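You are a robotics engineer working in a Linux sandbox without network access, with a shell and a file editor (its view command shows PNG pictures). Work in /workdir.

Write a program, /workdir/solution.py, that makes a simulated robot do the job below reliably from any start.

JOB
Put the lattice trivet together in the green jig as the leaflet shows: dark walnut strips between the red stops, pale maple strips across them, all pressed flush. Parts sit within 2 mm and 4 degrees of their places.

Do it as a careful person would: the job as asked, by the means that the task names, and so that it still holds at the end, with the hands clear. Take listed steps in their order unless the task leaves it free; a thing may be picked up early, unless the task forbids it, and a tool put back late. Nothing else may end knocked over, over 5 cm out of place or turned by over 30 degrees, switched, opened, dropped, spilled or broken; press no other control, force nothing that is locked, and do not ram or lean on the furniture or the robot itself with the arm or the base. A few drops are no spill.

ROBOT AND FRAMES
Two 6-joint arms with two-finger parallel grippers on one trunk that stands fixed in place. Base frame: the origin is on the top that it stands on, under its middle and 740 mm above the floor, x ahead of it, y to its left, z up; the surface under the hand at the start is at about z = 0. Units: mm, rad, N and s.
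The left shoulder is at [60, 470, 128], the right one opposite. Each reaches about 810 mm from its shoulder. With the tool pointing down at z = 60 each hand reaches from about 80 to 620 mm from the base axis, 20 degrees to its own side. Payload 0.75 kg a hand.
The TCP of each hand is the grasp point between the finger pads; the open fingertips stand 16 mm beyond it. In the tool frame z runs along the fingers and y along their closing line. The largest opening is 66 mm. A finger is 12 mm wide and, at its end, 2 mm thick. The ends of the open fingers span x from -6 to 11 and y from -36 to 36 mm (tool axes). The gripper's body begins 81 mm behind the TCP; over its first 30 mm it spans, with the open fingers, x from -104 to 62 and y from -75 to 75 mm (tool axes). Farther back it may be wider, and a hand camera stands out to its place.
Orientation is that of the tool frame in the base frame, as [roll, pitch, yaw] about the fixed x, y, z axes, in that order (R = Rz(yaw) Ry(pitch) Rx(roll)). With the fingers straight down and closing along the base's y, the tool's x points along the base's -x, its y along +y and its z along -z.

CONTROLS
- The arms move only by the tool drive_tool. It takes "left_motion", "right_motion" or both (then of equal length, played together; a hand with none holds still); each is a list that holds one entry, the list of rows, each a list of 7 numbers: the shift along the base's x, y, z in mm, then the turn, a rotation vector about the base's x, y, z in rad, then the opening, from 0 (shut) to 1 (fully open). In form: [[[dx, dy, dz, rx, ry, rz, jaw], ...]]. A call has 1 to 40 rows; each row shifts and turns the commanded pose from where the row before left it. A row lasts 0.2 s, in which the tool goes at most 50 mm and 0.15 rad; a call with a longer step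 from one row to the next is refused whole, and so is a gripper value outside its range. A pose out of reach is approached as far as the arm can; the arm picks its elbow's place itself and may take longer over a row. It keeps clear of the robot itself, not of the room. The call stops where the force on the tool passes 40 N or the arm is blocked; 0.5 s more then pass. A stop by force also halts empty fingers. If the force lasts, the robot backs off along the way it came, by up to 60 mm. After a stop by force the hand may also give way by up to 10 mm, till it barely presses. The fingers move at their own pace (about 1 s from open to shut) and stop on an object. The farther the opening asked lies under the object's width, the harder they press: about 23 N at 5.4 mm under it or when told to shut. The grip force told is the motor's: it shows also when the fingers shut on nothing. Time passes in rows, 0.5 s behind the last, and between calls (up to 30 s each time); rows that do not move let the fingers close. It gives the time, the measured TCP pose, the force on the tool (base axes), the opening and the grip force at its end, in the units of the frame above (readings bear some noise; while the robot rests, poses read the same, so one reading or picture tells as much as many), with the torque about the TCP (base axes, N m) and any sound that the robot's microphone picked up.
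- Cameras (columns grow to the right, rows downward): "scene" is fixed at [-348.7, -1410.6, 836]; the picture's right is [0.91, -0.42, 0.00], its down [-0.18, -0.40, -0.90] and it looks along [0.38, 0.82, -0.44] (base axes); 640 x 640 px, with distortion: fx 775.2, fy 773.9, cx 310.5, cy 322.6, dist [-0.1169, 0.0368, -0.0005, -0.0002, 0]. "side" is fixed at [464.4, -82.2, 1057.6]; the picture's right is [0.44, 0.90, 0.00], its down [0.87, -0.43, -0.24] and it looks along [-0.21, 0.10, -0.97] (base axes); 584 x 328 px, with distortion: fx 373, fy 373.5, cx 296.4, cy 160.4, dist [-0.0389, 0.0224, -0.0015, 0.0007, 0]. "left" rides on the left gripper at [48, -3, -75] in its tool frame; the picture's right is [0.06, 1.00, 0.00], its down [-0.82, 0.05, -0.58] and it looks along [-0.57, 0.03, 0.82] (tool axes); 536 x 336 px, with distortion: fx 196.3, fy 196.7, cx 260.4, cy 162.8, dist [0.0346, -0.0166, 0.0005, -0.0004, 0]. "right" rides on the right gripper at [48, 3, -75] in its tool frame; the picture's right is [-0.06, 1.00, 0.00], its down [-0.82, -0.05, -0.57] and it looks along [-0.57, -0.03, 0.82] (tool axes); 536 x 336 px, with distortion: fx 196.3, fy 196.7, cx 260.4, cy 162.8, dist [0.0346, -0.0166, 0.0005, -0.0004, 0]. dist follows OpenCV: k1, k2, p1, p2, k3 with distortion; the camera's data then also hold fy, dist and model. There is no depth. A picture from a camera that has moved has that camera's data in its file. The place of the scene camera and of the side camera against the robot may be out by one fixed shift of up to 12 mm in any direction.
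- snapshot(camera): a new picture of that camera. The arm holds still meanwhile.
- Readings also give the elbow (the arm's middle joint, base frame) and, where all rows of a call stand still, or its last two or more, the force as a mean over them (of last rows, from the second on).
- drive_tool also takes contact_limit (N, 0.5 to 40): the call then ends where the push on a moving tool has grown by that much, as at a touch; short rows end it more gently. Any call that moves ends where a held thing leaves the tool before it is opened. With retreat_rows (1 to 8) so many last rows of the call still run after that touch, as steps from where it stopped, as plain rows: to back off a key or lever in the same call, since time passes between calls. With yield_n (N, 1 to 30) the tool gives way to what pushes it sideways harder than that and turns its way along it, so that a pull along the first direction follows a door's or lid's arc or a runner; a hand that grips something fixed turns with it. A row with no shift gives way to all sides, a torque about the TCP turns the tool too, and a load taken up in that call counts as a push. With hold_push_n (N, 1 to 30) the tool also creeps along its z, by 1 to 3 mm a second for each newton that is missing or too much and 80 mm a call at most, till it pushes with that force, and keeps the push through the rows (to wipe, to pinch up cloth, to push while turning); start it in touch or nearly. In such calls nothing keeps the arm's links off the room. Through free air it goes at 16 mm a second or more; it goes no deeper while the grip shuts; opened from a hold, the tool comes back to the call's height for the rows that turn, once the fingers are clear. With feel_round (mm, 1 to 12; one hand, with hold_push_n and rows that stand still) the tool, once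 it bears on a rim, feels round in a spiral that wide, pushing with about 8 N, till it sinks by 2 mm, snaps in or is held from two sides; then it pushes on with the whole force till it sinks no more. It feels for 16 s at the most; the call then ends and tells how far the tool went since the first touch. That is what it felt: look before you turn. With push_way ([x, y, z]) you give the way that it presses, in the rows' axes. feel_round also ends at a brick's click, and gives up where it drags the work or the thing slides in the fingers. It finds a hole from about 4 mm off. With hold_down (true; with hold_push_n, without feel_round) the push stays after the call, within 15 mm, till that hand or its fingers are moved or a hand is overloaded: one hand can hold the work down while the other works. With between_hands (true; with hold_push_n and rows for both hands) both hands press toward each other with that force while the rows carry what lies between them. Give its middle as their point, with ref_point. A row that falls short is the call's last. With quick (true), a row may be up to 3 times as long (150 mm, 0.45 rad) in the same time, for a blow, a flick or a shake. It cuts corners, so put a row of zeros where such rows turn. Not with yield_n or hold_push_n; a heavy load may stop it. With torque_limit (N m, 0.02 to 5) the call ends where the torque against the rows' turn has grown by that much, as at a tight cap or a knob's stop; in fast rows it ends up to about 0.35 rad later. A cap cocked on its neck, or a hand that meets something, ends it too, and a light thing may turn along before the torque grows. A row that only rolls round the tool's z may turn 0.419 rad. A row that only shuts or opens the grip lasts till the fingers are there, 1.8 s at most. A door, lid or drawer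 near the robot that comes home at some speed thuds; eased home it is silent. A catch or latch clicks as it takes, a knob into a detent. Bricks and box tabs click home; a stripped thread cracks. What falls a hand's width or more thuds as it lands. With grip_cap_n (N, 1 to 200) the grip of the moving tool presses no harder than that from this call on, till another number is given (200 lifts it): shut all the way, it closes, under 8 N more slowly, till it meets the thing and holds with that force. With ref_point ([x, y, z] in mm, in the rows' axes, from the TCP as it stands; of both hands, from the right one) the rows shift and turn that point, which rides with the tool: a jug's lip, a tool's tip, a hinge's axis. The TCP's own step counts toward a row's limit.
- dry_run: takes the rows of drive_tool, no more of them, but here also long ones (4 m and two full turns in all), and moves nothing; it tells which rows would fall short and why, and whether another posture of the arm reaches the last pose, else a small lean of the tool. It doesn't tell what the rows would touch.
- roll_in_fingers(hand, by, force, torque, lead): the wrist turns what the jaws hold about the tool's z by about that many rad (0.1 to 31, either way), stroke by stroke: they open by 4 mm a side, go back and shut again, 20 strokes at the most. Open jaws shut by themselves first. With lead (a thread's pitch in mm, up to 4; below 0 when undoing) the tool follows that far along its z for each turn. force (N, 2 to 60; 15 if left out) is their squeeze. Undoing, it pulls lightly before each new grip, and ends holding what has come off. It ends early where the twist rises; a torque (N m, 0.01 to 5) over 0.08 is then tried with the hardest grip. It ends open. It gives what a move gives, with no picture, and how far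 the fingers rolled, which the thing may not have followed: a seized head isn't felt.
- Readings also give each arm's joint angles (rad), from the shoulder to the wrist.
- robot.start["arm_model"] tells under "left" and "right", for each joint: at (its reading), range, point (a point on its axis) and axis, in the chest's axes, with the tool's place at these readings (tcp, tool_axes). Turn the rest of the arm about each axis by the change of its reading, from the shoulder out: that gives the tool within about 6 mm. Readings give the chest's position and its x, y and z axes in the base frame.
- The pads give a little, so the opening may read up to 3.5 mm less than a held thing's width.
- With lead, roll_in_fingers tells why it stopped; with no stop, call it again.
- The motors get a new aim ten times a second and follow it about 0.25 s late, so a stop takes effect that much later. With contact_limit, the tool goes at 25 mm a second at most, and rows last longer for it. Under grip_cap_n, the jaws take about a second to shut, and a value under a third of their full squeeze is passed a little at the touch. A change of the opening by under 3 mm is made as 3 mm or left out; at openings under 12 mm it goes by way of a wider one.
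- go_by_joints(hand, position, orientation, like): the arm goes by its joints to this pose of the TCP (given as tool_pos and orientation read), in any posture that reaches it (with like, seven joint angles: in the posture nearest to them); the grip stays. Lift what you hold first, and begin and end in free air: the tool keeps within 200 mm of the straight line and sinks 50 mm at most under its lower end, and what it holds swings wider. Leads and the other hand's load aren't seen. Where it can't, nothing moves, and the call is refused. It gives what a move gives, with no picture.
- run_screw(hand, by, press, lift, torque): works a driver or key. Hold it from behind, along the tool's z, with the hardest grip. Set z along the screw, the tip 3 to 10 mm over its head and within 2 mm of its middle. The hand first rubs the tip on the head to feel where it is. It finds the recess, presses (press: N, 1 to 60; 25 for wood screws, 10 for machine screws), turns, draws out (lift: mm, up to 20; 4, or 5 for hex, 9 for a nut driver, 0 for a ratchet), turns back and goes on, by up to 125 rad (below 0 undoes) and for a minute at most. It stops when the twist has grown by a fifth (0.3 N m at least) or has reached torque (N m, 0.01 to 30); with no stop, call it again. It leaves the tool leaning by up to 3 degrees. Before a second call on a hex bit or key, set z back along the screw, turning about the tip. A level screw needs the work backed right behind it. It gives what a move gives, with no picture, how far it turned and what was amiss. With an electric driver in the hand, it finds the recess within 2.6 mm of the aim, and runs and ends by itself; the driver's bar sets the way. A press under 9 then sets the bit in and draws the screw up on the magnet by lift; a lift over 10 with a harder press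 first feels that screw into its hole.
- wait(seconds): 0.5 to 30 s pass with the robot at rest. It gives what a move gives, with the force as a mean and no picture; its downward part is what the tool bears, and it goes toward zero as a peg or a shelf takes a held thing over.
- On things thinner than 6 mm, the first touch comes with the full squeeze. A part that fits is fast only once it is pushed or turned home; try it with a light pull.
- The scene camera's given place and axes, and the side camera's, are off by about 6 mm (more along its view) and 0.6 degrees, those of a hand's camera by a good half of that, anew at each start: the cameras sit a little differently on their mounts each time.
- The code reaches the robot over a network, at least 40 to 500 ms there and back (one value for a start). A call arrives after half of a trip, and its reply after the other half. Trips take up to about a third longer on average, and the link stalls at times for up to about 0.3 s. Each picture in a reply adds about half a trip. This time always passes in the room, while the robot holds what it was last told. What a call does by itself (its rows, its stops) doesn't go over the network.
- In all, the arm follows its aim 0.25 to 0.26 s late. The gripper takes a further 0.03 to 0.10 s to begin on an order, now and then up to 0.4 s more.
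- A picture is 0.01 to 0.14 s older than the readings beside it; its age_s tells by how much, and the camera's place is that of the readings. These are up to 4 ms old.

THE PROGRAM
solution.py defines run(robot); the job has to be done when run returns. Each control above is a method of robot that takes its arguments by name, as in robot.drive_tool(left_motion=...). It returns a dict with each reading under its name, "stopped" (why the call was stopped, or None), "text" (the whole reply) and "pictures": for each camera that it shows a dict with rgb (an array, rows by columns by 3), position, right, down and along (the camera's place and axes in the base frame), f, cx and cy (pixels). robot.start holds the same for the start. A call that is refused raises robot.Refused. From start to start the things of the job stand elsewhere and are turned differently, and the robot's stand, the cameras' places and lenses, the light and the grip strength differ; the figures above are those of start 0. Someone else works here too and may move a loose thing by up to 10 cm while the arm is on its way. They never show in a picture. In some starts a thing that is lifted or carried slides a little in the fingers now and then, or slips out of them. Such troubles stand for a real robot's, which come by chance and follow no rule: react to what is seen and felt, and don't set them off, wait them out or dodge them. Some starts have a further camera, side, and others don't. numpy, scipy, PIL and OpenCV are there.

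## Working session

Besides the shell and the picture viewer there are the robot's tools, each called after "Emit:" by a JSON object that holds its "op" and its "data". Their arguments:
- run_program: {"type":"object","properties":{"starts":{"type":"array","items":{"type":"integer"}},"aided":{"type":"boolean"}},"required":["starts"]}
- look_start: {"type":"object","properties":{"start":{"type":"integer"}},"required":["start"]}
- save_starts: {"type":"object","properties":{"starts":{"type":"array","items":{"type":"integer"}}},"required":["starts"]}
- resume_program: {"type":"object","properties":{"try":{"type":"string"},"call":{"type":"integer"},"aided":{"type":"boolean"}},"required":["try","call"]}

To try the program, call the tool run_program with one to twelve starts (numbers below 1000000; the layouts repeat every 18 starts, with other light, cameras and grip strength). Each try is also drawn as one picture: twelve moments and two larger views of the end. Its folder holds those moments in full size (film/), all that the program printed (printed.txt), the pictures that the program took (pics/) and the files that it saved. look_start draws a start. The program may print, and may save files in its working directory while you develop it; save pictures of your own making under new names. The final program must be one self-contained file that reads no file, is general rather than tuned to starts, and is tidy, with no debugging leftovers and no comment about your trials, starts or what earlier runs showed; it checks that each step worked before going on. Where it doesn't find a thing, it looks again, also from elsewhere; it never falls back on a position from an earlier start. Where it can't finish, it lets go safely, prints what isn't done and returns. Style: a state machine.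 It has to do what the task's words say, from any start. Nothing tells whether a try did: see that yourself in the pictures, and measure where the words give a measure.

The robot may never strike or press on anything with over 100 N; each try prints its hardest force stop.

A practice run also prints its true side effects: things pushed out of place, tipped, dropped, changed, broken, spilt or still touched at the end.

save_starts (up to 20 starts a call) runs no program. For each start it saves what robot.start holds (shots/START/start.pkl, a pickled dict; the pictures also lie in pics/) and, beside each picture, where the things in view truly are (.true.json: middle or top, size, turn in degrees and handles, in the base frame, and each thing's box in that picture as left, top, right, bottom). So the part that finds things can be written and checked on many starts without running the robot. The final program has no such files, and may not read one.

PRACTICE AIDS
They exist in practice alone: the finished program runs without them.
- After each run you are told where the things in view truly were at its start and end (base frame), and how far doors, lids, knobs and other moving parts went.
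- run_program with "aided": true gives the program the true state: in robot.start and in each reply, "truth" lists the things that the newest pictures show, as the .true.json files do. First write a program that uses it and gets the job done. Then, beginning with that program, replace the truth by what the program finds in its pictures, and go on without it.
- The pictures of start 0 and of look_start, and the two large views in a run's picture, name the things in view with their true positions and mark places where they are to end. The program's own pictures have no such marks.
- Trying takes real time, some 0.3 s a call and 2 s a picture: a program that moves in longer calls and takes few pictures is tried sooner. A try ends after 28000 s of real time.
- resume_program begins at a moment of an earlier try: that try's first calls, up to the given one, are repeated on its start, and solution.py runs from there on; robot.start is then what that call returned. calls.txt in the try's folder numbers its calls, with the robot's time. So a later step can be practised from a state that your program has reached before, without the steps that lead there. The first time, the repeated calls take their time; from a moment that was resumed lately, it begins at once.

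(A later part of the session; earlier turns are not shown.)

```bash
cd /workdir; head -48 runs/003_start0/printed.txt | grep -v "^snap" | cut -c1-300; head -20 runs/003_start0/calls.txt | cut -c1-200; python3 -c "
import pickle, cv2, numpy as np
log=pickle.load(open('runs/003_start0/log.pkl','rb'))
print(log[0][1]['text'], log[0][1]['taken'])
ims=[list(r['pictures'].values())[0]['rgb'][::-1,::-1,::-1] for _,r in log[:20]]
cv2.imwrite('tmp/a.png',np.vstack([np.hstack(ims[i*3:i*3+3]) for i in range(3)]))
ims+= [ims[0]*0]
cv2.imwrite('tmp/b.png',np.vstack([np.hstack(ims[i*3:i*3+3]) for i in range(3,7)]))
"
```

```text
right t 1.4 cmd [280, -20, 200] 0 err [-0.1 -2.7  1.5] [-0.26  0.11  0.26] [-5.0, -9.9, -3.9] None []
taken
right t 3.0 cmd [300, -20, 140] 0 err [-2.2  0.5  5.5] [ 0.32 -0.29  0.09] [0.6, 1.6, 2.5] None []
right t 4.3 cmd [300, -20, 80] 0 err [-2.  -0.7  6.8] [ 0.49 -0.4   0.21] [-0.6, 0.9, 1.6] None []
right t 5.5 cmd [300, -20, 55] 0 err [-2.  -0.6  6.3] [ 0.49 -0.4   0.21] [-0.4, 0.9, 2.5] None []
right t 7.2 cmd [300, -20, 55] 0 err [-2.  -1.3  2.8] [ 0.32 -0.17  0.21] [0.7, 3.1, 1.6] None []
right t 8.6 cmd [300, -20, 55] 0 err [-2.  -1.5  2.6] [ 0.32 -0.17  0.21] [1.0, 1.6, 2.0] None []
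right t 10.1 cmd [380, -60, 60] 0 err [-2.1 -4.8  1.7] [ 0.21  0.11 -0.32] [-6.0, -8.0, 0.4] None []
right t 13.9 cmd [340, -60, 100] 90 err [ 0.9 -3.2 -7.8] [-0.91  2.39 -0.49] [4.7, 7.7, -0.7] None []
right t 15.2 cmd [340, -20, 60] 90 err [-2.9 -6.3  0.9] [-0.57  2.04  0.09] [-5.6, -9.9, -0.2] None []
right t 17.0 cmd [340, 60, 60] 90 err [ -1.5 -15.5  -6.1] [-1.21  2.21  0.08] [-2.5, -6.1, 0.7] None []
right t 19.4 cmd [340, -120, 100] 90 err [ -2.8 -10.   -2.9] [-0.68  2.27 -0.14] [5.2, 6.7, 0.2] None []
right t 22.9 cmd [300, -200, 100] 0 err [-5.1 -9.8  2.4] [0.09 0.4  0.89] [4.0, 5.9, 0.2] None []
right t 24.2 cmd [300, -174, 60] 0 err [ -3.3 -15.1   6.6] [0.38 0.   0.21] [-2.1, -3.3, 0.9] None []
right t 27.0 cmd [300, -250, 70] 60 err [-4.5 -9.4  3.4] [ 0.26  1.48 -0.21] [2.7, 4.0, -1.0] None []
right t 29.7 cmd [300, -300, 200] 0 err [ -5.2 -10.4  -1. ] [0.09 0.97 0.72] [-0.3, 0.5, -3.5] None []
left t 31.3 cmd [300, 200, 200] 0 err [0.6 1.5 5.5] [-0.38 -0.52  0.09] [0.9, 0.3, 2.1] None []
left t 33.0 cmd [300, 200, 100] 0 err [-0.7  2.1  6.4] [-0.49 -0.63  0.2 ] [0.5, 0.2, 1.7] None []
left t 34.6 cmd [300, 139, 60] 0 err [-3.3  7.8  0.9] [ 0.32 -0.11  0.09] [-3.2, 6.1, 0.3] None []
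left t 38.3 cmd [330, 220, 70] -90 err [-2.7  0.  -2.5] [0.23 1.81 0.02] [4.5, -4.5, -1.3] None []
left t 40.5 cmd [330, 60, 100] -90 err [-2.6  5.3 -2.9] [ 0.29  1.58 -0.1 ] [-4.9, 7.9, -1.3] None []
left t 44.2 cmd [300, 0, 140] 0 err [-0.4  4.3 -3. ] [ 0.49 -0.29 -0.43] [-4.8, 10.8, -2.1] None []
left t 45.4 cmd [300.0, 0, 140] 0 err [-0.3  4.1 -3. ] [ 0.38 -0.29 -0.43] [-2.9, 6.5, -1.2] None []
left t 46.2 cmd [300.5, 0, 140] 0 err [-0.8  4.  -3. ] [ 0.38 -0.29 -0.43] [-2.7, 7.8, -0.4] None []
left t 47.1 cmd [301.0, 0, 140] 0 err [-1.2  3.4 -2.8] [ 0.38 -0.29 -0.43] [-5.5, 10.7, -3.6] None []
left t 48.0 cmd [301.5, 0, 140] 0 err [-1.7  3.3 -2.8] [ 0.32 -0.4  -0.38] [-5.5, 10.2, -3.3] None []
left t 48.9 cmd [302.0, 0, 140] 0 err [-2.1  3.2 -2.7] [ 0.32 -0.4  -0.38] [-5.5, 11.3, -2.9] None []
left t 49.8 cmd [302.5, 0, 140] 0 err [-2.6  3.1 -2.7] [ 0.32 -0.4  -0.38] [-5.2, 10.4, -2.4] None []
1 1.4 s drive_tool
2 1.6 s snapshot
3 3.0 s drive_tool
4 3.1 s snapshot
5 4.3 s drive_tool
6 4.5 s snapshot
7 5.5 s drive_tool
8 5.7 s snapshot
9 7.2 s drive_tool
10 7.4 s snapshot
11 8.6 s drive_tool
12 8.8 s snapshot
13 10.1 s drive_tool
14 10.3 s snapshot
15 13.9 s drive_tool
16 14.0 s snapshot
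17 15.2 s drive_tool
18 15.4 s snapshot
19 17.0 s drive_tool
20 17.1 s snapshot
taken 
```

View /workdir/tmp/a.png

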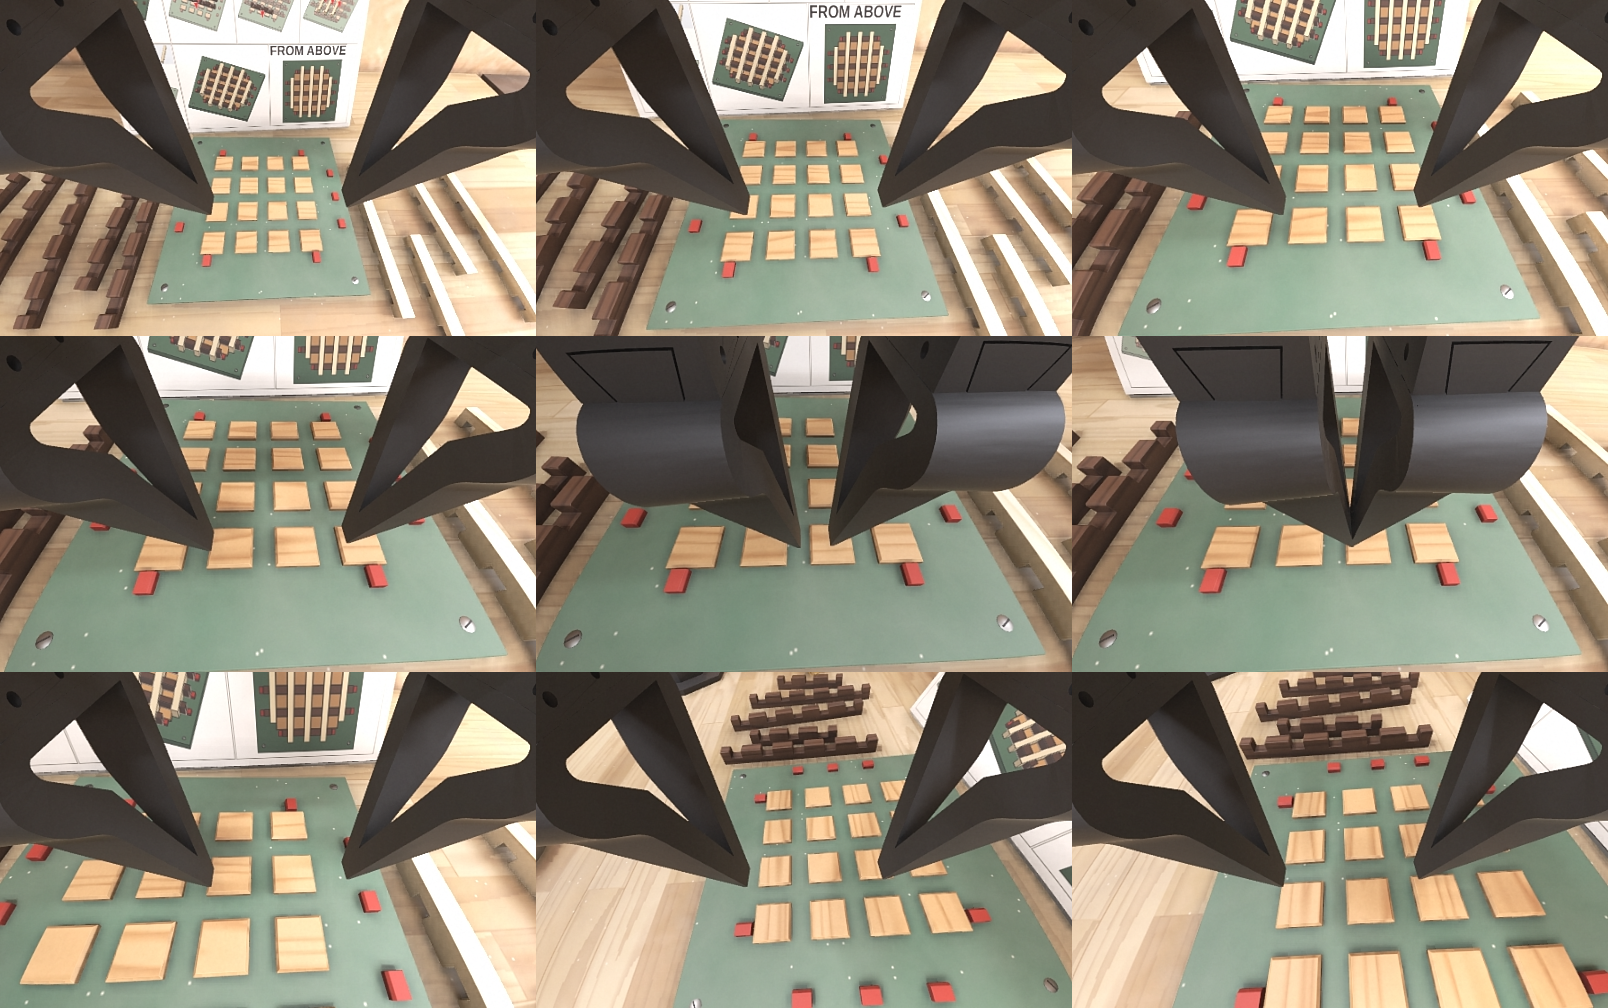

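View /workdir/tmp/b.png

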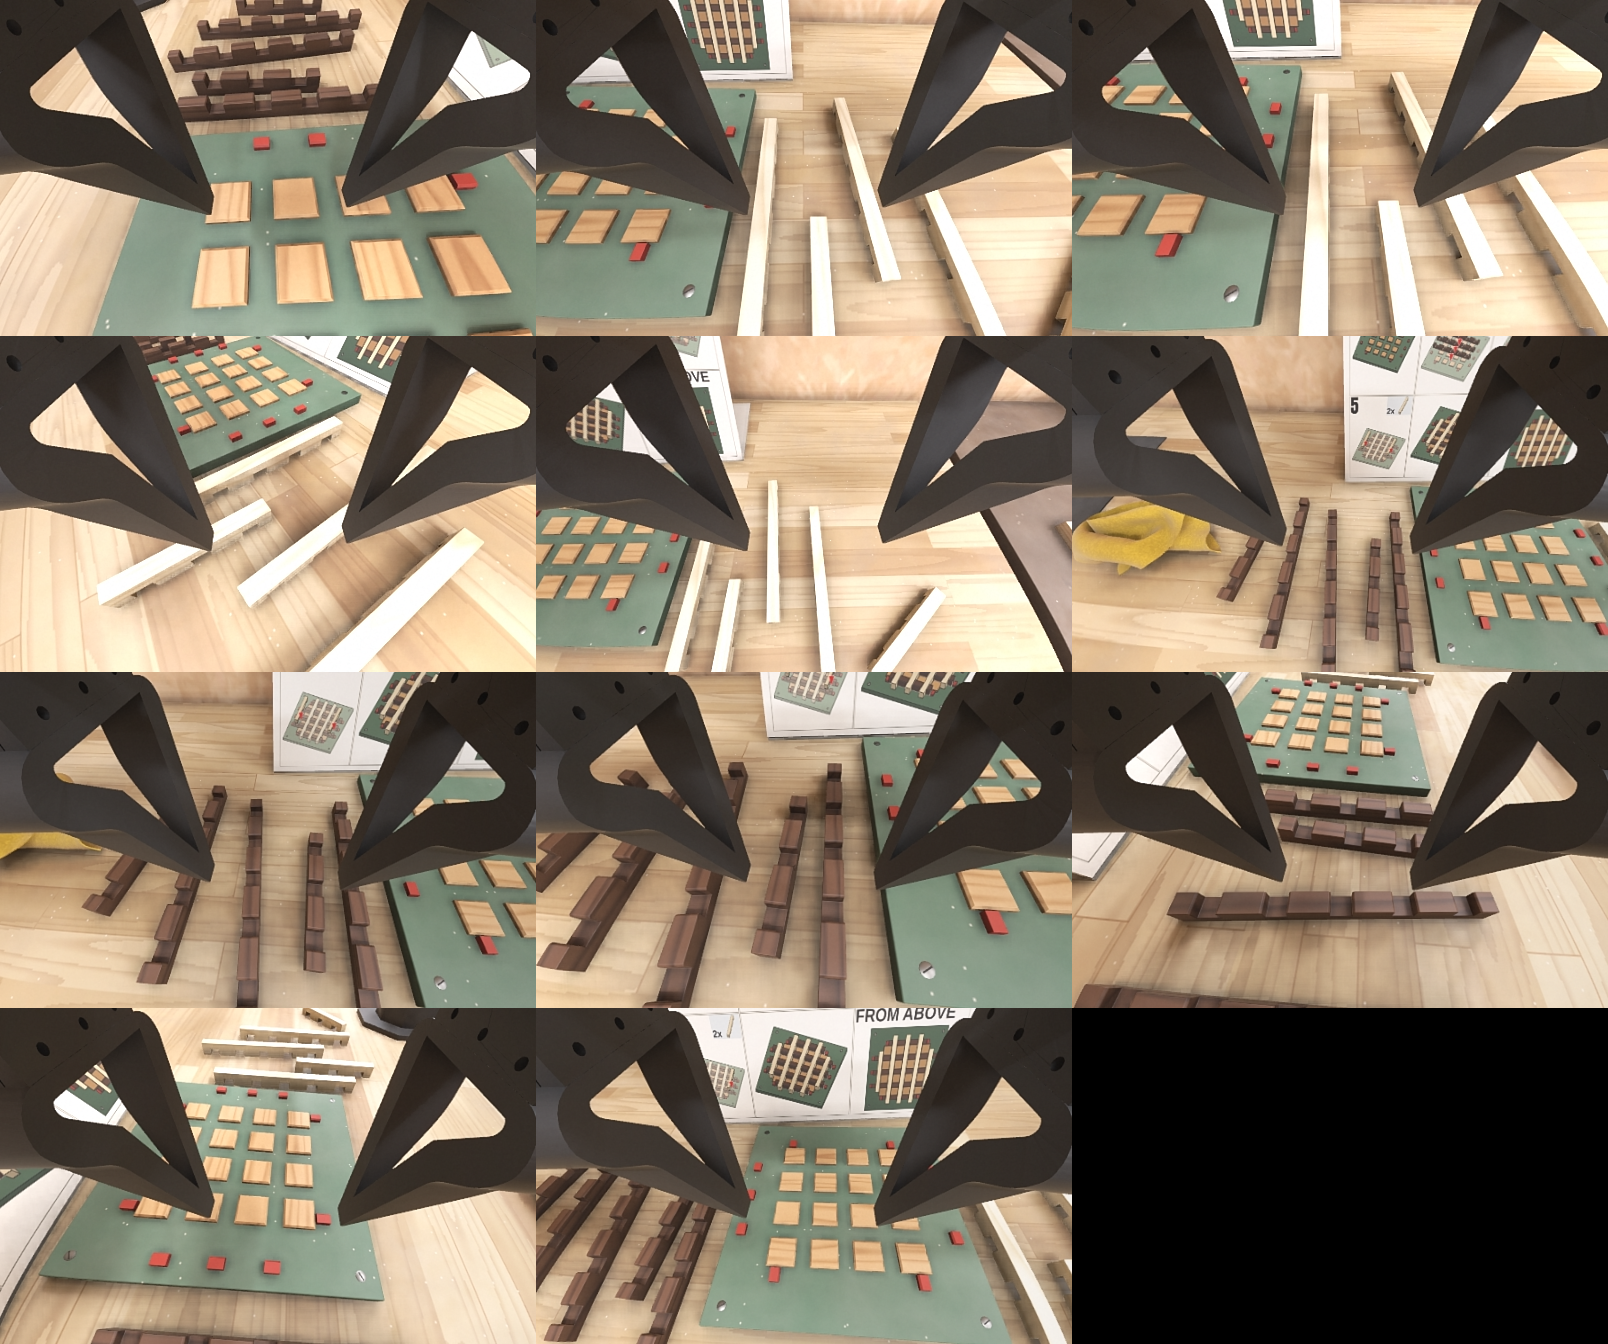

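```bash
cd /workdir; python3 -c "
import pickle, cv2, numpy as np
log=pickle.load(open('runs/003_start0/log.pkl','rb'))
ims=[list(r['pictures'].values())[0]['rgb'][::-1,::-1,::-1] for _,r in log[:20]]
def z(im,x0,y0,w,h,k,g=1):
    a=cv2.resize(im[y0:y0+h,x0:x0+w],None,fx=k,fy=k,interpolation=cv2.INTER_CUBIC)
    return (255*(a/255.)**g).astype(np.uint8)
a=z(ims[17],90,200,350,60,4,0.6)
b=z(ims[9],180,60,350,65,4,0.6)
c=z(ims[6],180,225,350,110,4)
d=z(ims[18],130,0,280,90,5)
cv2.imwrite('tmp/a.png',np.vstack([a,b,c,d]))
"
```

```text
(no output)
```

View /workdir/tmp/a.png

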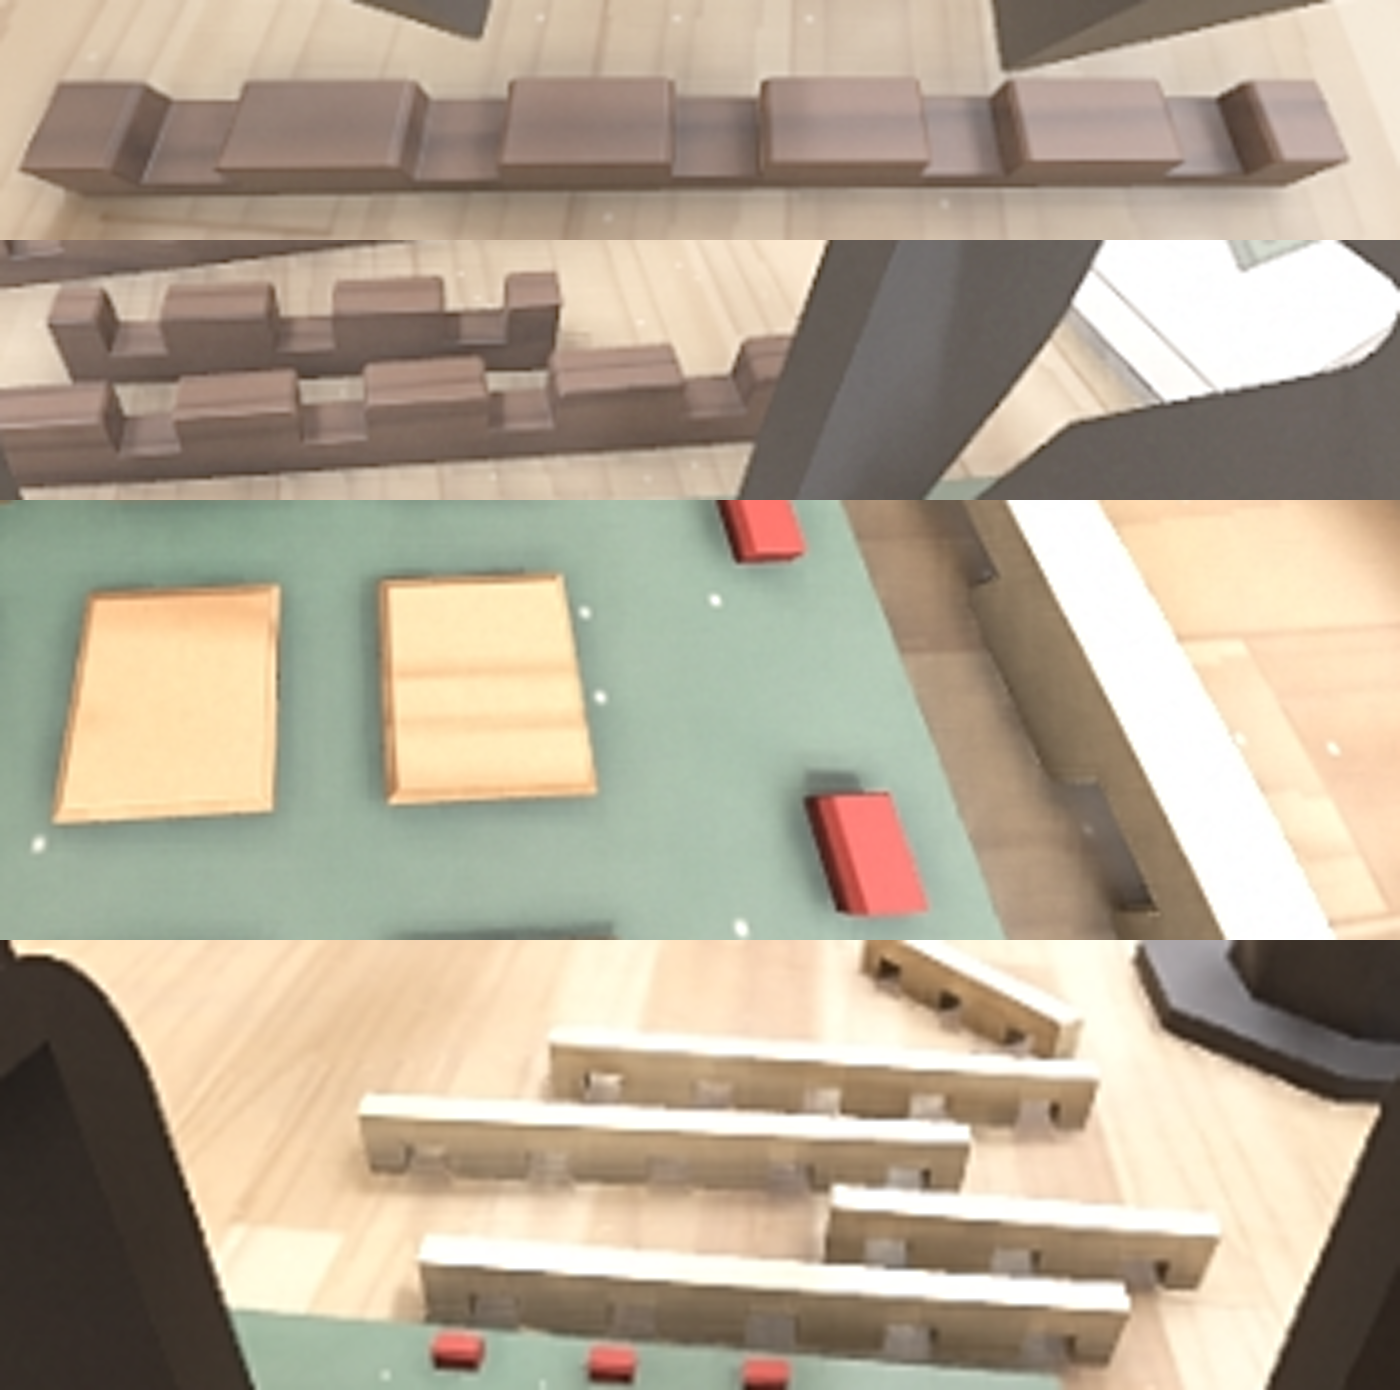

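```bash
mkdir -p /workdir/dev; cd /workdir/dev; cat > cal0.py <<'EOF'
import pickle, cv2, numpy as np
from scipy.spatial.transform import Rotation as Ro
from scipy.optimize import least_squares
from scipy.ndimage import map_coordinates
np.set_printoptions(precision=3,suppress=True,linewidth=160)
log=pickle.load(open('../runs/003_start0/log.pkl','rb'))
def cam(p):
    T=np.eye(4); T[:3,:3]=Ro.from_matrix(np.array([p['right'],p['down'],p['along']]).T).as_matrix(); T[:3,3]=p['position']
    K=np.array([[p['f'],0,p['cx']],[0,p['fy'],p['cy']],[0,0,1]]); return T,K,np.array(p['dist'],float)
def proj(P,T,K,D):
    Q=(P-T[:3,3])@T[:3,:3]; x=Q[:,0]/Q[:,2]; y=Q[:,1]/Q[:,2]; r=x*x+y*y
    k=1+D[0]*r+D[1]*r*r
    return np.c_[K[0,0]*(x*k+2*D[2]*x*y+D[3]*(r+2*x*x))+K[0,2],K[1,1]*(y*k+D[2]*(r+2*y*y)+2*D[3]*x*y)+K[1,2]]
def back(uv,T,K,D,z):
    n=cv2.undistortPoints(np.array(uv,float).reshape(-1,1,2),K,D).reshape(-1,2)
    d=np.c_[n,np.ones(len(n))]@T[:3,:3].T
    return T[:3,3]+d*((z-T[2,3])/d[:,2])[:,None]
if __name__=='__main__':
  out=[]
  for i in [0,1,2,7,18,19]:
    p=list(log[i][1]['pictures'].values())[0]; T,K,D=cam(p)
    g=np.mgrid[0:640,0:640]*0.5
    P=np.c_[530-g[0].ravel(),150-g[1].ravel(),np.full(640*640,12.)]
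    uv=proj(P,T,K,D).astype(np.float32).reshape(640,640,2)
    out.append(cv2.remap(p['rgb'][:,:,::-1],uv,None,cv2.INTER_LINEAR))
  cv2.imwrite('../tmp/a.png',np.vstack([np.hstack(out[:3]),np.hstack(out[3:])]))
EOF
python3 cal0.py
```

```text
(no output)
```

View /workdir/tmp/a.png

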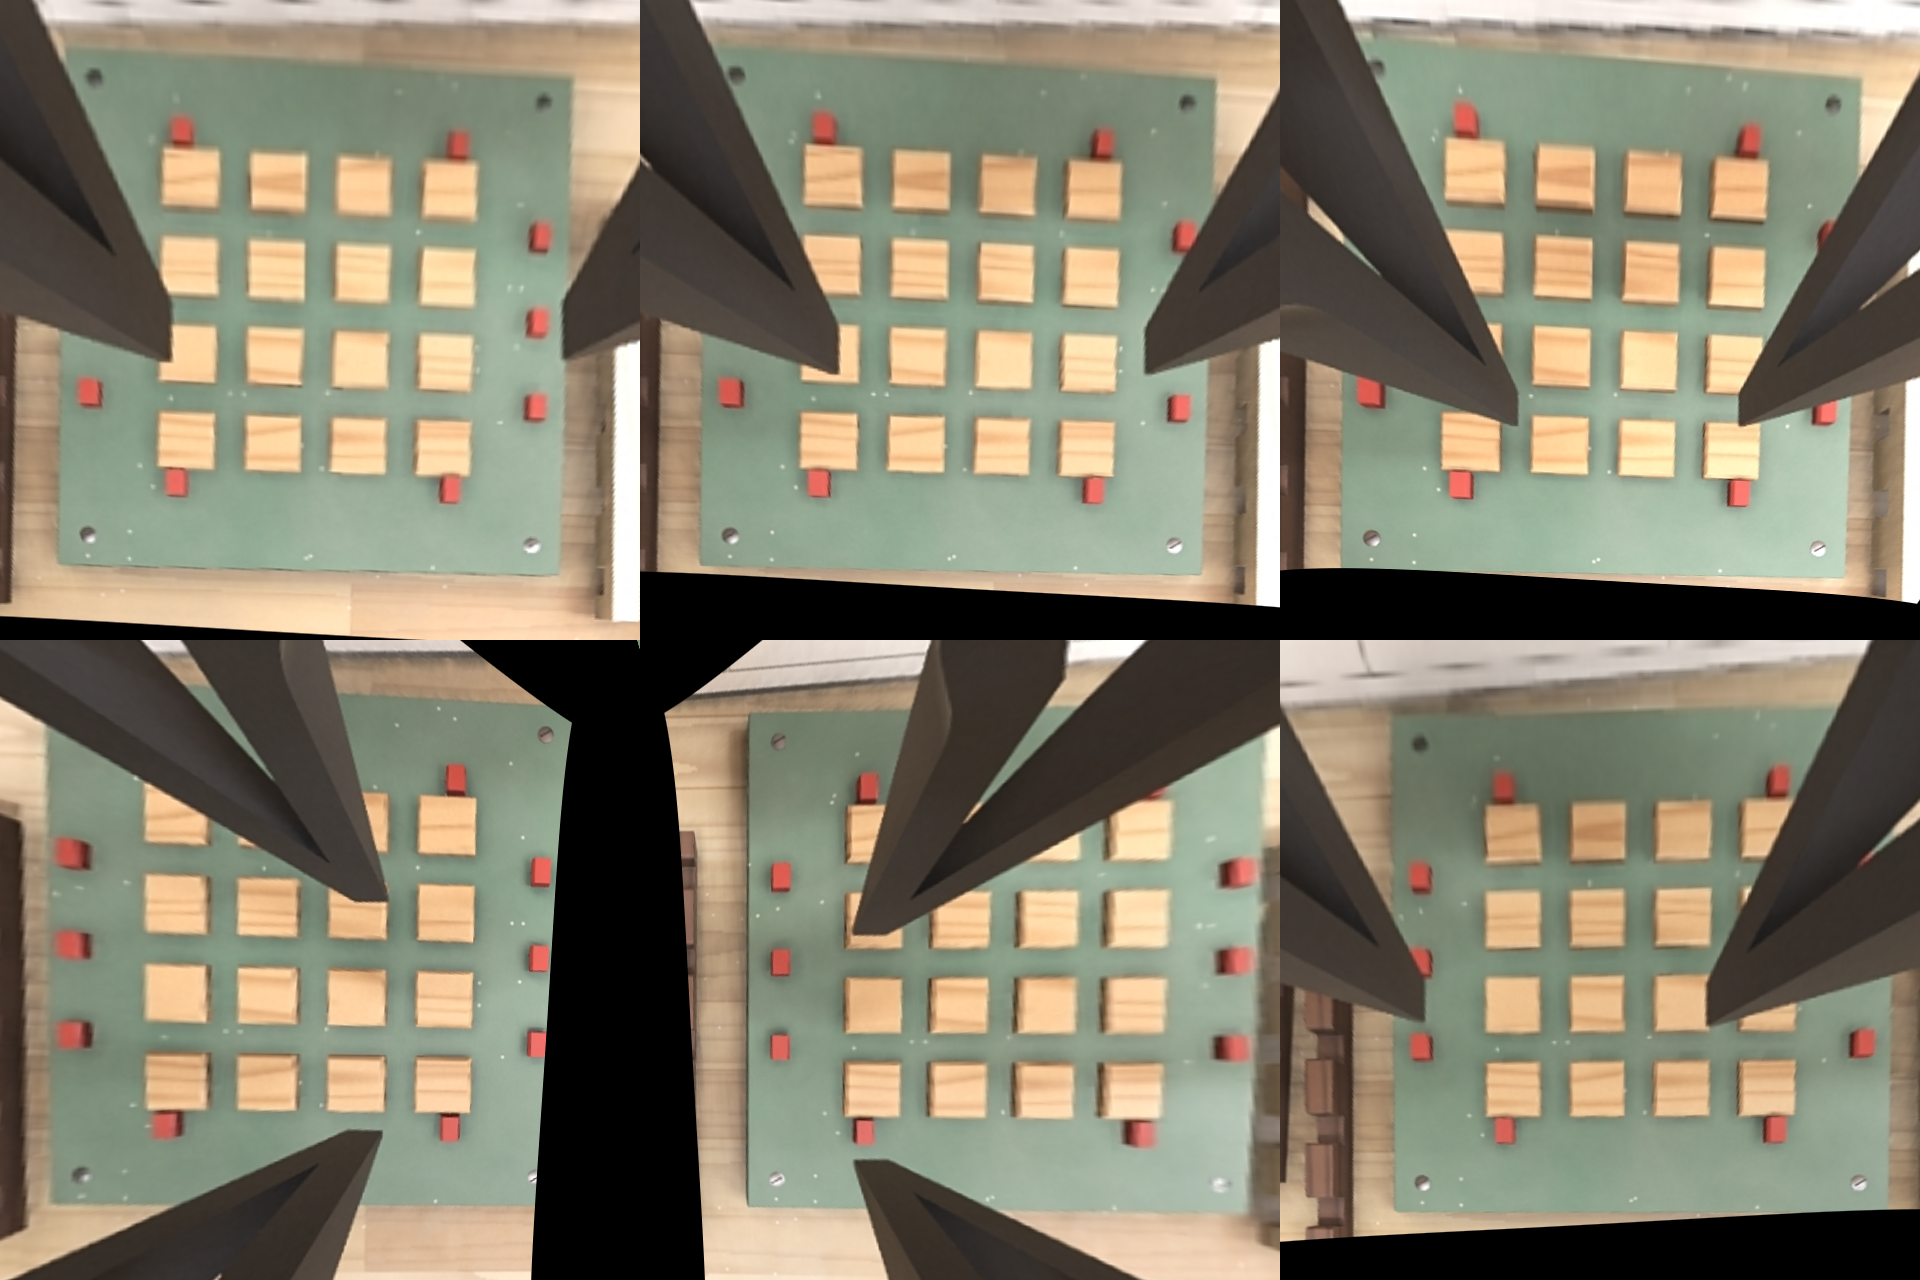

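```bash
cd /workdir/dev; cat > cal1.py <<'EOF'
from cal0 import *
from scipy.spatial import ConvexHull
def solid(V):
    """edges of convex hull: (A,B,n1,n2)"""
    V=np.array(V,float); H=ConvexHull(V); E=[]
    for i,s in enumerate(H.simplices):
        for k,j in enumerate(H.neighbors[i]):
            if j>i and H.equations[i,:3]@H.equations[j,:3]<0.999:
                a,b=np.delete(s,k); E.append((a,b,H.equations[i,:3],H.equations[j,:3]))
    return E
names='a c h sy st sw sh sc px py pt sy2 b0 b1'.split()
x0=np.array([13.5,1.2,3.5,104.5,8,6,4,1.2,122,122,12,62.5,0,0.])
def verts(x):
    a,c,h,sy,st,sw,sh,sc,px,py,pt,sy2=x[:12]; S=[]
    sq=[(-1,-1),(1,-1),(1,1),(-1,1)]
    for i in range(4):
        for j in range(4):
            S.append(('b',np.array([[(i-1.5)*42+u*r,(j-1.5)*42+v*r,z] for r,z in((a,0),(a,h-c),(a-c,h)) for u,v in sq])))
    for i in range(-2,3):
        for s in(-1,1):
            y=sy if abs(i)<2 else sy2
            S.append(('s',np.array([[i*42+u*sw,s*yy,z] for u in(-1,1) for yy,z in((y,0),(y,sh-sc),(y+sc,sh),(y+st,sh),(y+st,0))])))
    S.append(('p',np.array([[u*px,v*py,z] for z in(0,-pt) for u,v in sq])))
    return S
S0=verts(x0); off=np.cumsum([0]+[len(v) for _,v in S0])
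IA=[];IB=[];FR=[];N1=[];N2=[];KI=[];CE=[]
for k,(kind,V) in enumerate(S0):
    for a,b,n1,n2 in solid(V):
        L=np.linalg.norm(V[a]-V[b])
        if L<5: continue
        n=int(max(2,L/(3 if kind!='p' else 8)))
        for f in np.linspace(2/L,1-2/L,n):
            IA.append(a+off[k]);IB.append(b+off[k]);FR.append(f);N1.append(n1);N2.append(n2);KI.append('bsp'.index(kind));CE.append(V.mean(0))
IA,IB,FR,N1,N2,KI,CE=map(np.array,(IA,IB,FR,N1,N2,KI,CE))
def pts(x):
    V=np.vstack([v for _,v in verts(x)]); P=V[IA]+(V[IB]-V[IA])*FR[:,None]; t=V[IB]-V[IA]; return P,t/np.linalg.norm(t,axis=1)[:,None]
def mv(T,d):
    U=T.copy(); U[:3,:3]=Ro.from_rotvec(d[3:]).as_matrix()@T[:3,:3]; U[:3,3]+=d[:3]; return U
def measure(rgb,T,K,D,x,R):
    P,t=pts(x); v=T[:3,3]-P
    ok=((v*N1).sum(1)*(v*N2).sum(1)<0)&((P-T[:3,3])@T[:3,2]>0.45*np.linalg.norm(v,axis=1))
    I=np.where(ok)[0]; uv=proj(P[I],T,K,D); d=proj(P[I]+t[I]*0.1,T,K,D)-uv; n=np.c_[-d[:,1],d[:,0]]; n/=np.linalg.norm(n,axis=1)[:,None]
    o=proj(P[I]+(N1[I]+N2[I])*0.1,T,K,D)-uv; n*=np.sign((o*n).sum(1))[:,None]
    f=rgb.astype(np.float32); F=cv2.GaussianBlur(f[...,0]-f[...,1],(0,0),0.6)
    dark=cv2.dilate((cv2.blur(f.max(2),(3,3))<85).astype(np.uint8),np.ones((5,5)))
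    s=np.arange(-R-1,R+1.01,0.25); Q=uv[:,None]+s[None,:,None]*n[:,None]
    pr=map_coordinates(F,[Q[...,1],Q[...,0]],order=1,cval=np.nan); dk=map_coordinates(dark,[uv[:,1],uv[:,0]],order=0,cval=1)
    g=(pr[:,:-8]-pr[:,8:])*np.where(KI[I]==2,-1,1)[:,None]; s=s[4:-4]
    g=np.nan_to_num(g,nan=-1); j=g.argmax(1); gm=g.max(1)
    w=np.clip(g-0.6*gm[:,None],0,None)*(abs(s[None]-s[j][:,None])<=2.5); e=(w*s).sum(1)/(w.sum(1)+1e-9)
    good=(gm>12)&(dk==0)&(j>0)&(j<len(s)-1)&np.isfinite(pr).all(1)
    return I[good],(uv+n*e[:,None])[good],n[good]
def res(T,K,D,x,P,m):
    I,q,n=m; return ((proj(P[I],T,K,D)-q)*n).sum(1)+np.where(KI[I]==0,x[12],np.where(KI[I]==1,x[13],0))
def fit(p,T,x,Rs=(14,10,6,4,3)):
    _,K,D=cam(p); P,_=pts(x); T0=T
    for R in Rs:
        m=measure(p['rgb'],T,K,D,x,R)
        r=least_squares(lambda d:np.r_[res(mv(T,d),K,D,x,P,m),d[3:]*100],np.zeros(6),loss='cauchy',f_scale=R/6,x_scale=[1,1,1,.01,.01,.01]); T=mv(T,r.x)
    e=res(T,K,D,x,P,m); return T,m,np.median(abs(e))
if __name__=='__main__':
    J=np.eye(4); J[:3,:3]=Ro.from_euler('z',-2,degrees=True).as_matrix(); J[:3,3]=[371,-8,12]
    views=[]; prev=np.eye(4)
    for i in [0,1,2,3,4,6,7,8,18,19]:
        p=list(log[i][1]['pictures'].values())[0]; T,K,D=cam(p)
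        if i>=18: J[:3,:3]=np.eye(3); J[:3,3]=[369,-29,12]
        best=None
        for dx in (-8,0,8):
          for dy in (-8,0,8):
            Tj,m,e=fit(p,mv(np.linalg.inv(J)@T,np.array([dx,dy,0,0,0,0.])),x0)
            P,_=pts(x0); sc=(abs(res(Tj,K,D,x0,P,m))<0.7).sum()
            if best is None or sc>best[0]: best=(sc,Tj,m,e)
        sc,Tj,m,e=best
        Jm=T@np.linalg.inv(Tj); print(i,len(m[0]),sc,round(e,3),Jm[:3,3],Ro.from_matrix(Jm[:3,:3]).as_rotvec(degrees=True))
        views.append([p,Tj,K,D])
    x=x0.copy()
    for it in range(3):
        M=[measure(p['rgb'],T,K,D,x,3) for p,T,K,D in views]
        def f(z):
            P,_=pts(z[:14]); return np.concatenate([res(mv(T,z[14+6*i:20+6*i]),K,D,z[:14],P,M[i]) for i,(p,T,K,D) in enumerate(views)]+[(z[:14]-x0)*0.3])
        r=least_squares(f,np.r_[x,np.zeros(6*len(views))],loss='cauchy',f_scale=0.3,x_scale='jac',max_nfev=15)
        x=r.x[:14]
        for i,v in enumerate(views): v[1]=mv(v[1],r.x[14+6*i:20+6*i])
        print(dict(zip(names,x.round(2).tolist())),np.median(abs(r.fun)))
    for p,Tj,K,D in views:
        Jm=cam(p)[0]@np.linalg.inv(Tj); print(Jm[:3,3],Ro.from_matrix(Jm[:3,:3]).as_rotvec(degrees=True))
EOF
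time python3 cal1.py
```

```text
0 743 634 0.283 [368.809  -9.219  18.009] [ 2.024 -0.521 -1.22 ]
1 691 614 0.303 [368.991 -10.802  16.966] [ 1.908 -0.679 -1.273]
2 620 522 0.3 [367.568 -13.125  16.897] [ 1.964 -0.816 -1.246]
3 554 507 0.197 [367.46  -13.907  16.164] [ 2.094 -0.915 -1.278]
4 259 204 0.277 [367.126 -13.834  17.103] [ 2.014 -0.565 -1.323]
6 413 301 0.315 [370.219 -13.25   16.452] [ 1.629 -1.401 -1.242]
7 622 572 0.246 [372.67  -10.336  16.664] [ 2.178 -1.314 -1.259]
8 506 439 0.287 [370.48  -10.98   15.131] [ 2.344 -1.36  -1.335]
18 618 536 0.249 [368.204 -28.501  13.817] [-1.301 -1.076 -0.201]
19 629 577 0.21 [368.391 -29.143  13.074] [-1.437 -0.886 -0.085]
{'a': 13.72, 'c': 1.55, 'h': 3.48, 'sy': 104.36, 'st': 9.08, 'sw': 6.16, 'sh': 4.56, 'sc': 1.32, 'px': 123.81, 'py': 123.71, 'pt': 18.21, 'sy2': 62.41, 'b0': 0.08, 'b1': -0.39} 0.12177270749219754
{'a': 13.7, 'c': 1.59, 'h': 3.69, 'sy': 104.42, 'st': 9.01, 'sw': 6.14, 'sh': 4.7, 'sc': 1.26, 'px': 124.47, 'py': 123.87, 'pt': 20.99, 'sy2': 62.44, 'b0': 0.07, 'b1': -0.36} 0.1305860197451752
{'a': 13.71, 'c': 1.6, 'h': 3.68, 'sy': 104.41, 'st': 9.02, 'sw': 6.14, 'sh': 4.69, 'sc': 1.3, 'px': 124.35, 'py': 123.86, 'pt': 21.09, 'sy2': 62.43, 'b0': 0.06, 'b1': -0.36} 0.1291065787555816
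[369.666  -9.13   16.351] [ 2.099 -0.598 -1.203]
[369.363 -10.776  16.196] [ 2.132 -0.689 -1.214]
[367.931 -13.108  16.255] [ 2.134 -0.852 -1.277]
[367.665 -13.869  15.893] [ 2.099 -0.855 -1.267]
[367.833 -13.865  16.036] [ 2.102 -0.875 -1.281]
[370.466 -13.067  16.065] [ 1.828 -1.072 -1.213]
[372.728 -10.117  16.31 ] [ 1.977 -1.296 -1.287]
[370.535 -10.915  15.062] [ 1.991 -1.241 -1.326]
[368.377 -29.096  13.055] [-1.302 -1.222 -0.122]
[368.654 -29.236  12.434] [-1.21  -0.796 -0.066]
real	0m10.677s
user	0m13.799s
sys	0m0.220s
```

```bash
cd /workdir; cat > dev/kin.py <<'EOF'
import numpy as np, pickle
from scipy.spatial.transform import Rotation as Ro
DOWN=np.array([[-1,0,0],[0,1,0],[0,0,-1.]])
def tf(R,p):
    T=np.eye(4); T[:3,:3]=R; T[:3,3]=p; return T
def rv(w): return Ro.from_rotvec(w).as_matrix()
def diff(A,B): return np.r_[A[:3,3]-B[:3,3],Ro.from_matrix(A[:3,:3]@B[:3,:3].T).as_rotvec()]
def pose(r,h): return tf(Ro.from_euler('xyz',r[h+'_orientation']).as_matrix(),r[h+'_tool_pos'])
def down(p,yaw=0,pitch=0,roll=0): return tf(Ro.from_euler('z',yaw,degrees=True).as_matrix()@Ro.from_euler('xy',[roll,pitch],degrees=True).as_matrix()@DOWN,p)
class Kin:
    def __init__(s,start,h):
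        m=start['arm_model'][h]; k=[0,1,3,4,5,6]
        s.P=np.array(m['point'])[k]+[0,0,128]; s.A=np.array(m['axis'])[k]; s.A/=np.linalg.norm(s.A,axis=1)[:,None]
        s.q0=np.array(m['at'])[k]; s.T0=tf(Ro.from_matrix(np.array(m['tool_axes']).T).as_matrix(),np.array(m['tcp'])+[0,0,128])
    def fk(s,q,jac=False):
        M=np.eye(4); P=[];A=[]
        for j in range(6):
            P.append(M[:3,:3]@s.P[j]+M[:3,3]); A.append(M[:3,:3]@s.A[j])
            R=rv(s.A[j]*(q[j]-s.q0[j])); M=M@tf(R,s.P[j]-R@s.P[j])
        T=M@s.T0
        if not jac: return T
        P=np.array(P);A=np.array(A); return T,np.vstack([np.cross(A,T[:3,3]-P).T,A.T]),P,A
    def ik(s,T,q):
        q=np.array(q,float)
        for i in range(40):
            F,J,_,_=s.fk(q,True); d=np.linalg.solve(J,diff(T,F)); q+=d/max(1,abs(d).max()/0.3)
            if abs(d).max()<1e-7: break
        return q
def joints(r,h): return np.array(r[h+'_joint angles'])[[0,1,3,4,5,6]]
class Rig:
    def __init__(s,robot):
        s.robot=robot; s.log=[('start',robot.start)]; s.K={h:Kin(robot.start,h) for h in('left','right')}
        s.cmd={h:pose(robot.start,h) for h in s.K}; s.last=robot.start; s.jaw={h:1. for h in s.K}
    def path(s,h,Ts,**kw):
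        rows=[]
        for T in Ts:
            rows.append([*map(float,diff(T,s.cmd[h])),s.jaw[h]]); s.cmd[h]=T
        r=s.robot.drive_tool(**{h+'_motion':[rows]},**kw); s.last=r; s.log.append(('move',h,s.cmd[h],r)); return r
    def go(s,h,T,step=30,**kw):
        A=s.cmd[h]; d=diff(T,A); n=int(max(1,np.ceil(np.linalg.norm(d[:3])/step),np.ceil(np.linalg.norm(d[3:])/0.12)))
        return s.path(h,[tf(rv(d[3:]*k/n)@A[:3,:3],A[:3,3]+d[:3]*k/n) for k in range(1,n+1)],**kw)
    def snap(s,c):
        r=s.robot.snapshot(camera=c); s.log.append(('snap',c,s.last,r)); return r
    def save(s): pickle.dump(s.log,open('log.pkl','wb'))
EOF
cat dev/kin.py > solution.py; cat >> solution.py <<'EOF'
def run(robot):
    g=Rig(robot); h='right'; K=g.K[h]
    T=down([320,-100,110]); r=g.go(h,T); q=K.ik(T,joints(r,h))
    for j in range(6):
        for a in list(range(4,33,4))+list(range(28,-33,-4))+list(range(-28,1,4)):
            d=np.zeros(6); d[j]=a*1e-3; g.path(h,[K.fk(q+d)])
    for i in range(5): 
        r=robot.wait(seconds=2); g.log.append(('move',h,g.cmd[h],r))
    g.save()
EOF
```

```text
(no output)
```

Emit:
{"op": "run_program", "data": {"starts": [0]}}

```text
start 0: the program ran to its end; ended at 186 s after 198 calls; force stops 0; side effects: none; picture: runs/004_start0/film.png
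truly, at the start (base frame, mm): long walnut strip middle [330.0, 139.0, 9.0], turned 0.0 degrees; long walnut strip middle [330.0, 232.0, 9.0], turned 5.0 degrees; long walnut strip middle [351.0, 292.0, 9.0], turned -1.0 degrees; short walnut strip middle [324.0, 174.0, 9.0], turned -3.0 degrees; short walnut strip middle [354.0, 354.0, 9.0], turned -9.0 degrees; long maple strip middle [328.0, -174.0, 9.0], turned 1.0 degrees; long maple strip middle [368.0, -265.0, 9.0], turned 5.0 degrees; long maple strip middle [314.0, -329.0, 9.0], turned 2.0 degrees; short maple strip middle [250.0, -223.0, 9.0], turned -180.0 degrees; short maple strip middle [253.0, -429.0, 9.0], turned 129.0 degrees; leaflet middle [616.0, 21.0, 133.0], turned -86.0 degrees; buffing cloth middle [390.0, 515.0, 21.0], its own corners [[401.0, 512.0, 1.0], [413.0, 589.0, 1.0], [316.0, 529.0, 1.0], [355.0, 395.0, 10.0]], 19% lying open
truly, at the end (base frame, mm): long walnut strip middle [330.0, 139.0, 9.0], turned 0.0 degrees; long walnut strip middle [330.0, 232.0, 9.0], turned 5.0 degrees; long walnut strip middle [351.0, 292.0, 9.0], turned -1.0 degrees; short walnut strip middle [324.0, 174.0, 9.0], turned -3.0 degrees; short walnut strip middle [354.0, 354.0, 9.0], turned -9.0 degrees; long maple strip middle [328.0, -174.0, 9.0], turned 1.0 degrees; long maple strip middle [368.0, -265.0, 9.0], turned 5.0 degrees; long maple strip middle [314.0, -329.0, 9.0], turned 2.0 degrees; short maple strip middle [250.0, -223.0, 9.0], turned -180.0 degrees; short maple strip middle [253.0, -429.0, 9.0], turned 129.0 degrees; leaflet middle [616.0, 21.0, 133.0], turned -86.0 degrees; buffing cloth middle [390.0, 515.0, 21.0], its own corners [[401.0, 512.0, 1.0], [413.0, 589.0, 1.0], [316.0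, 529.0, 1.0], [355.0, 395.0, 10.0]], 19% lying open
```

```bash
cd /workdir/dev; python3 -c "import matplotlib; print(matplotlib.__version__)"; python3 -c "import torch" ; python3 -c "import sklearn"; python3 -c "import mujoco"; ls ../runs
```

```text
002_start0
003_start0
004_start0Traceback (most recent call last):
  File "<string>", line 1, in <module>
    import matplotlib; print(matplotlib.__version__)
    ^^^^^^^^^^^^^^^^^
ModuleNotFoundError: No module named 'matplotlib'
Traceback (most recent call last):
  File "<string>", line 1, in <module>
    import torch
ModuleNotFoundError: No module named 'torch'
Traceback (most recent call last):
  File "<string>", line 1, in <module>
    import sklearn
ModuleNotFoundError: No module named 'sklearn'
```

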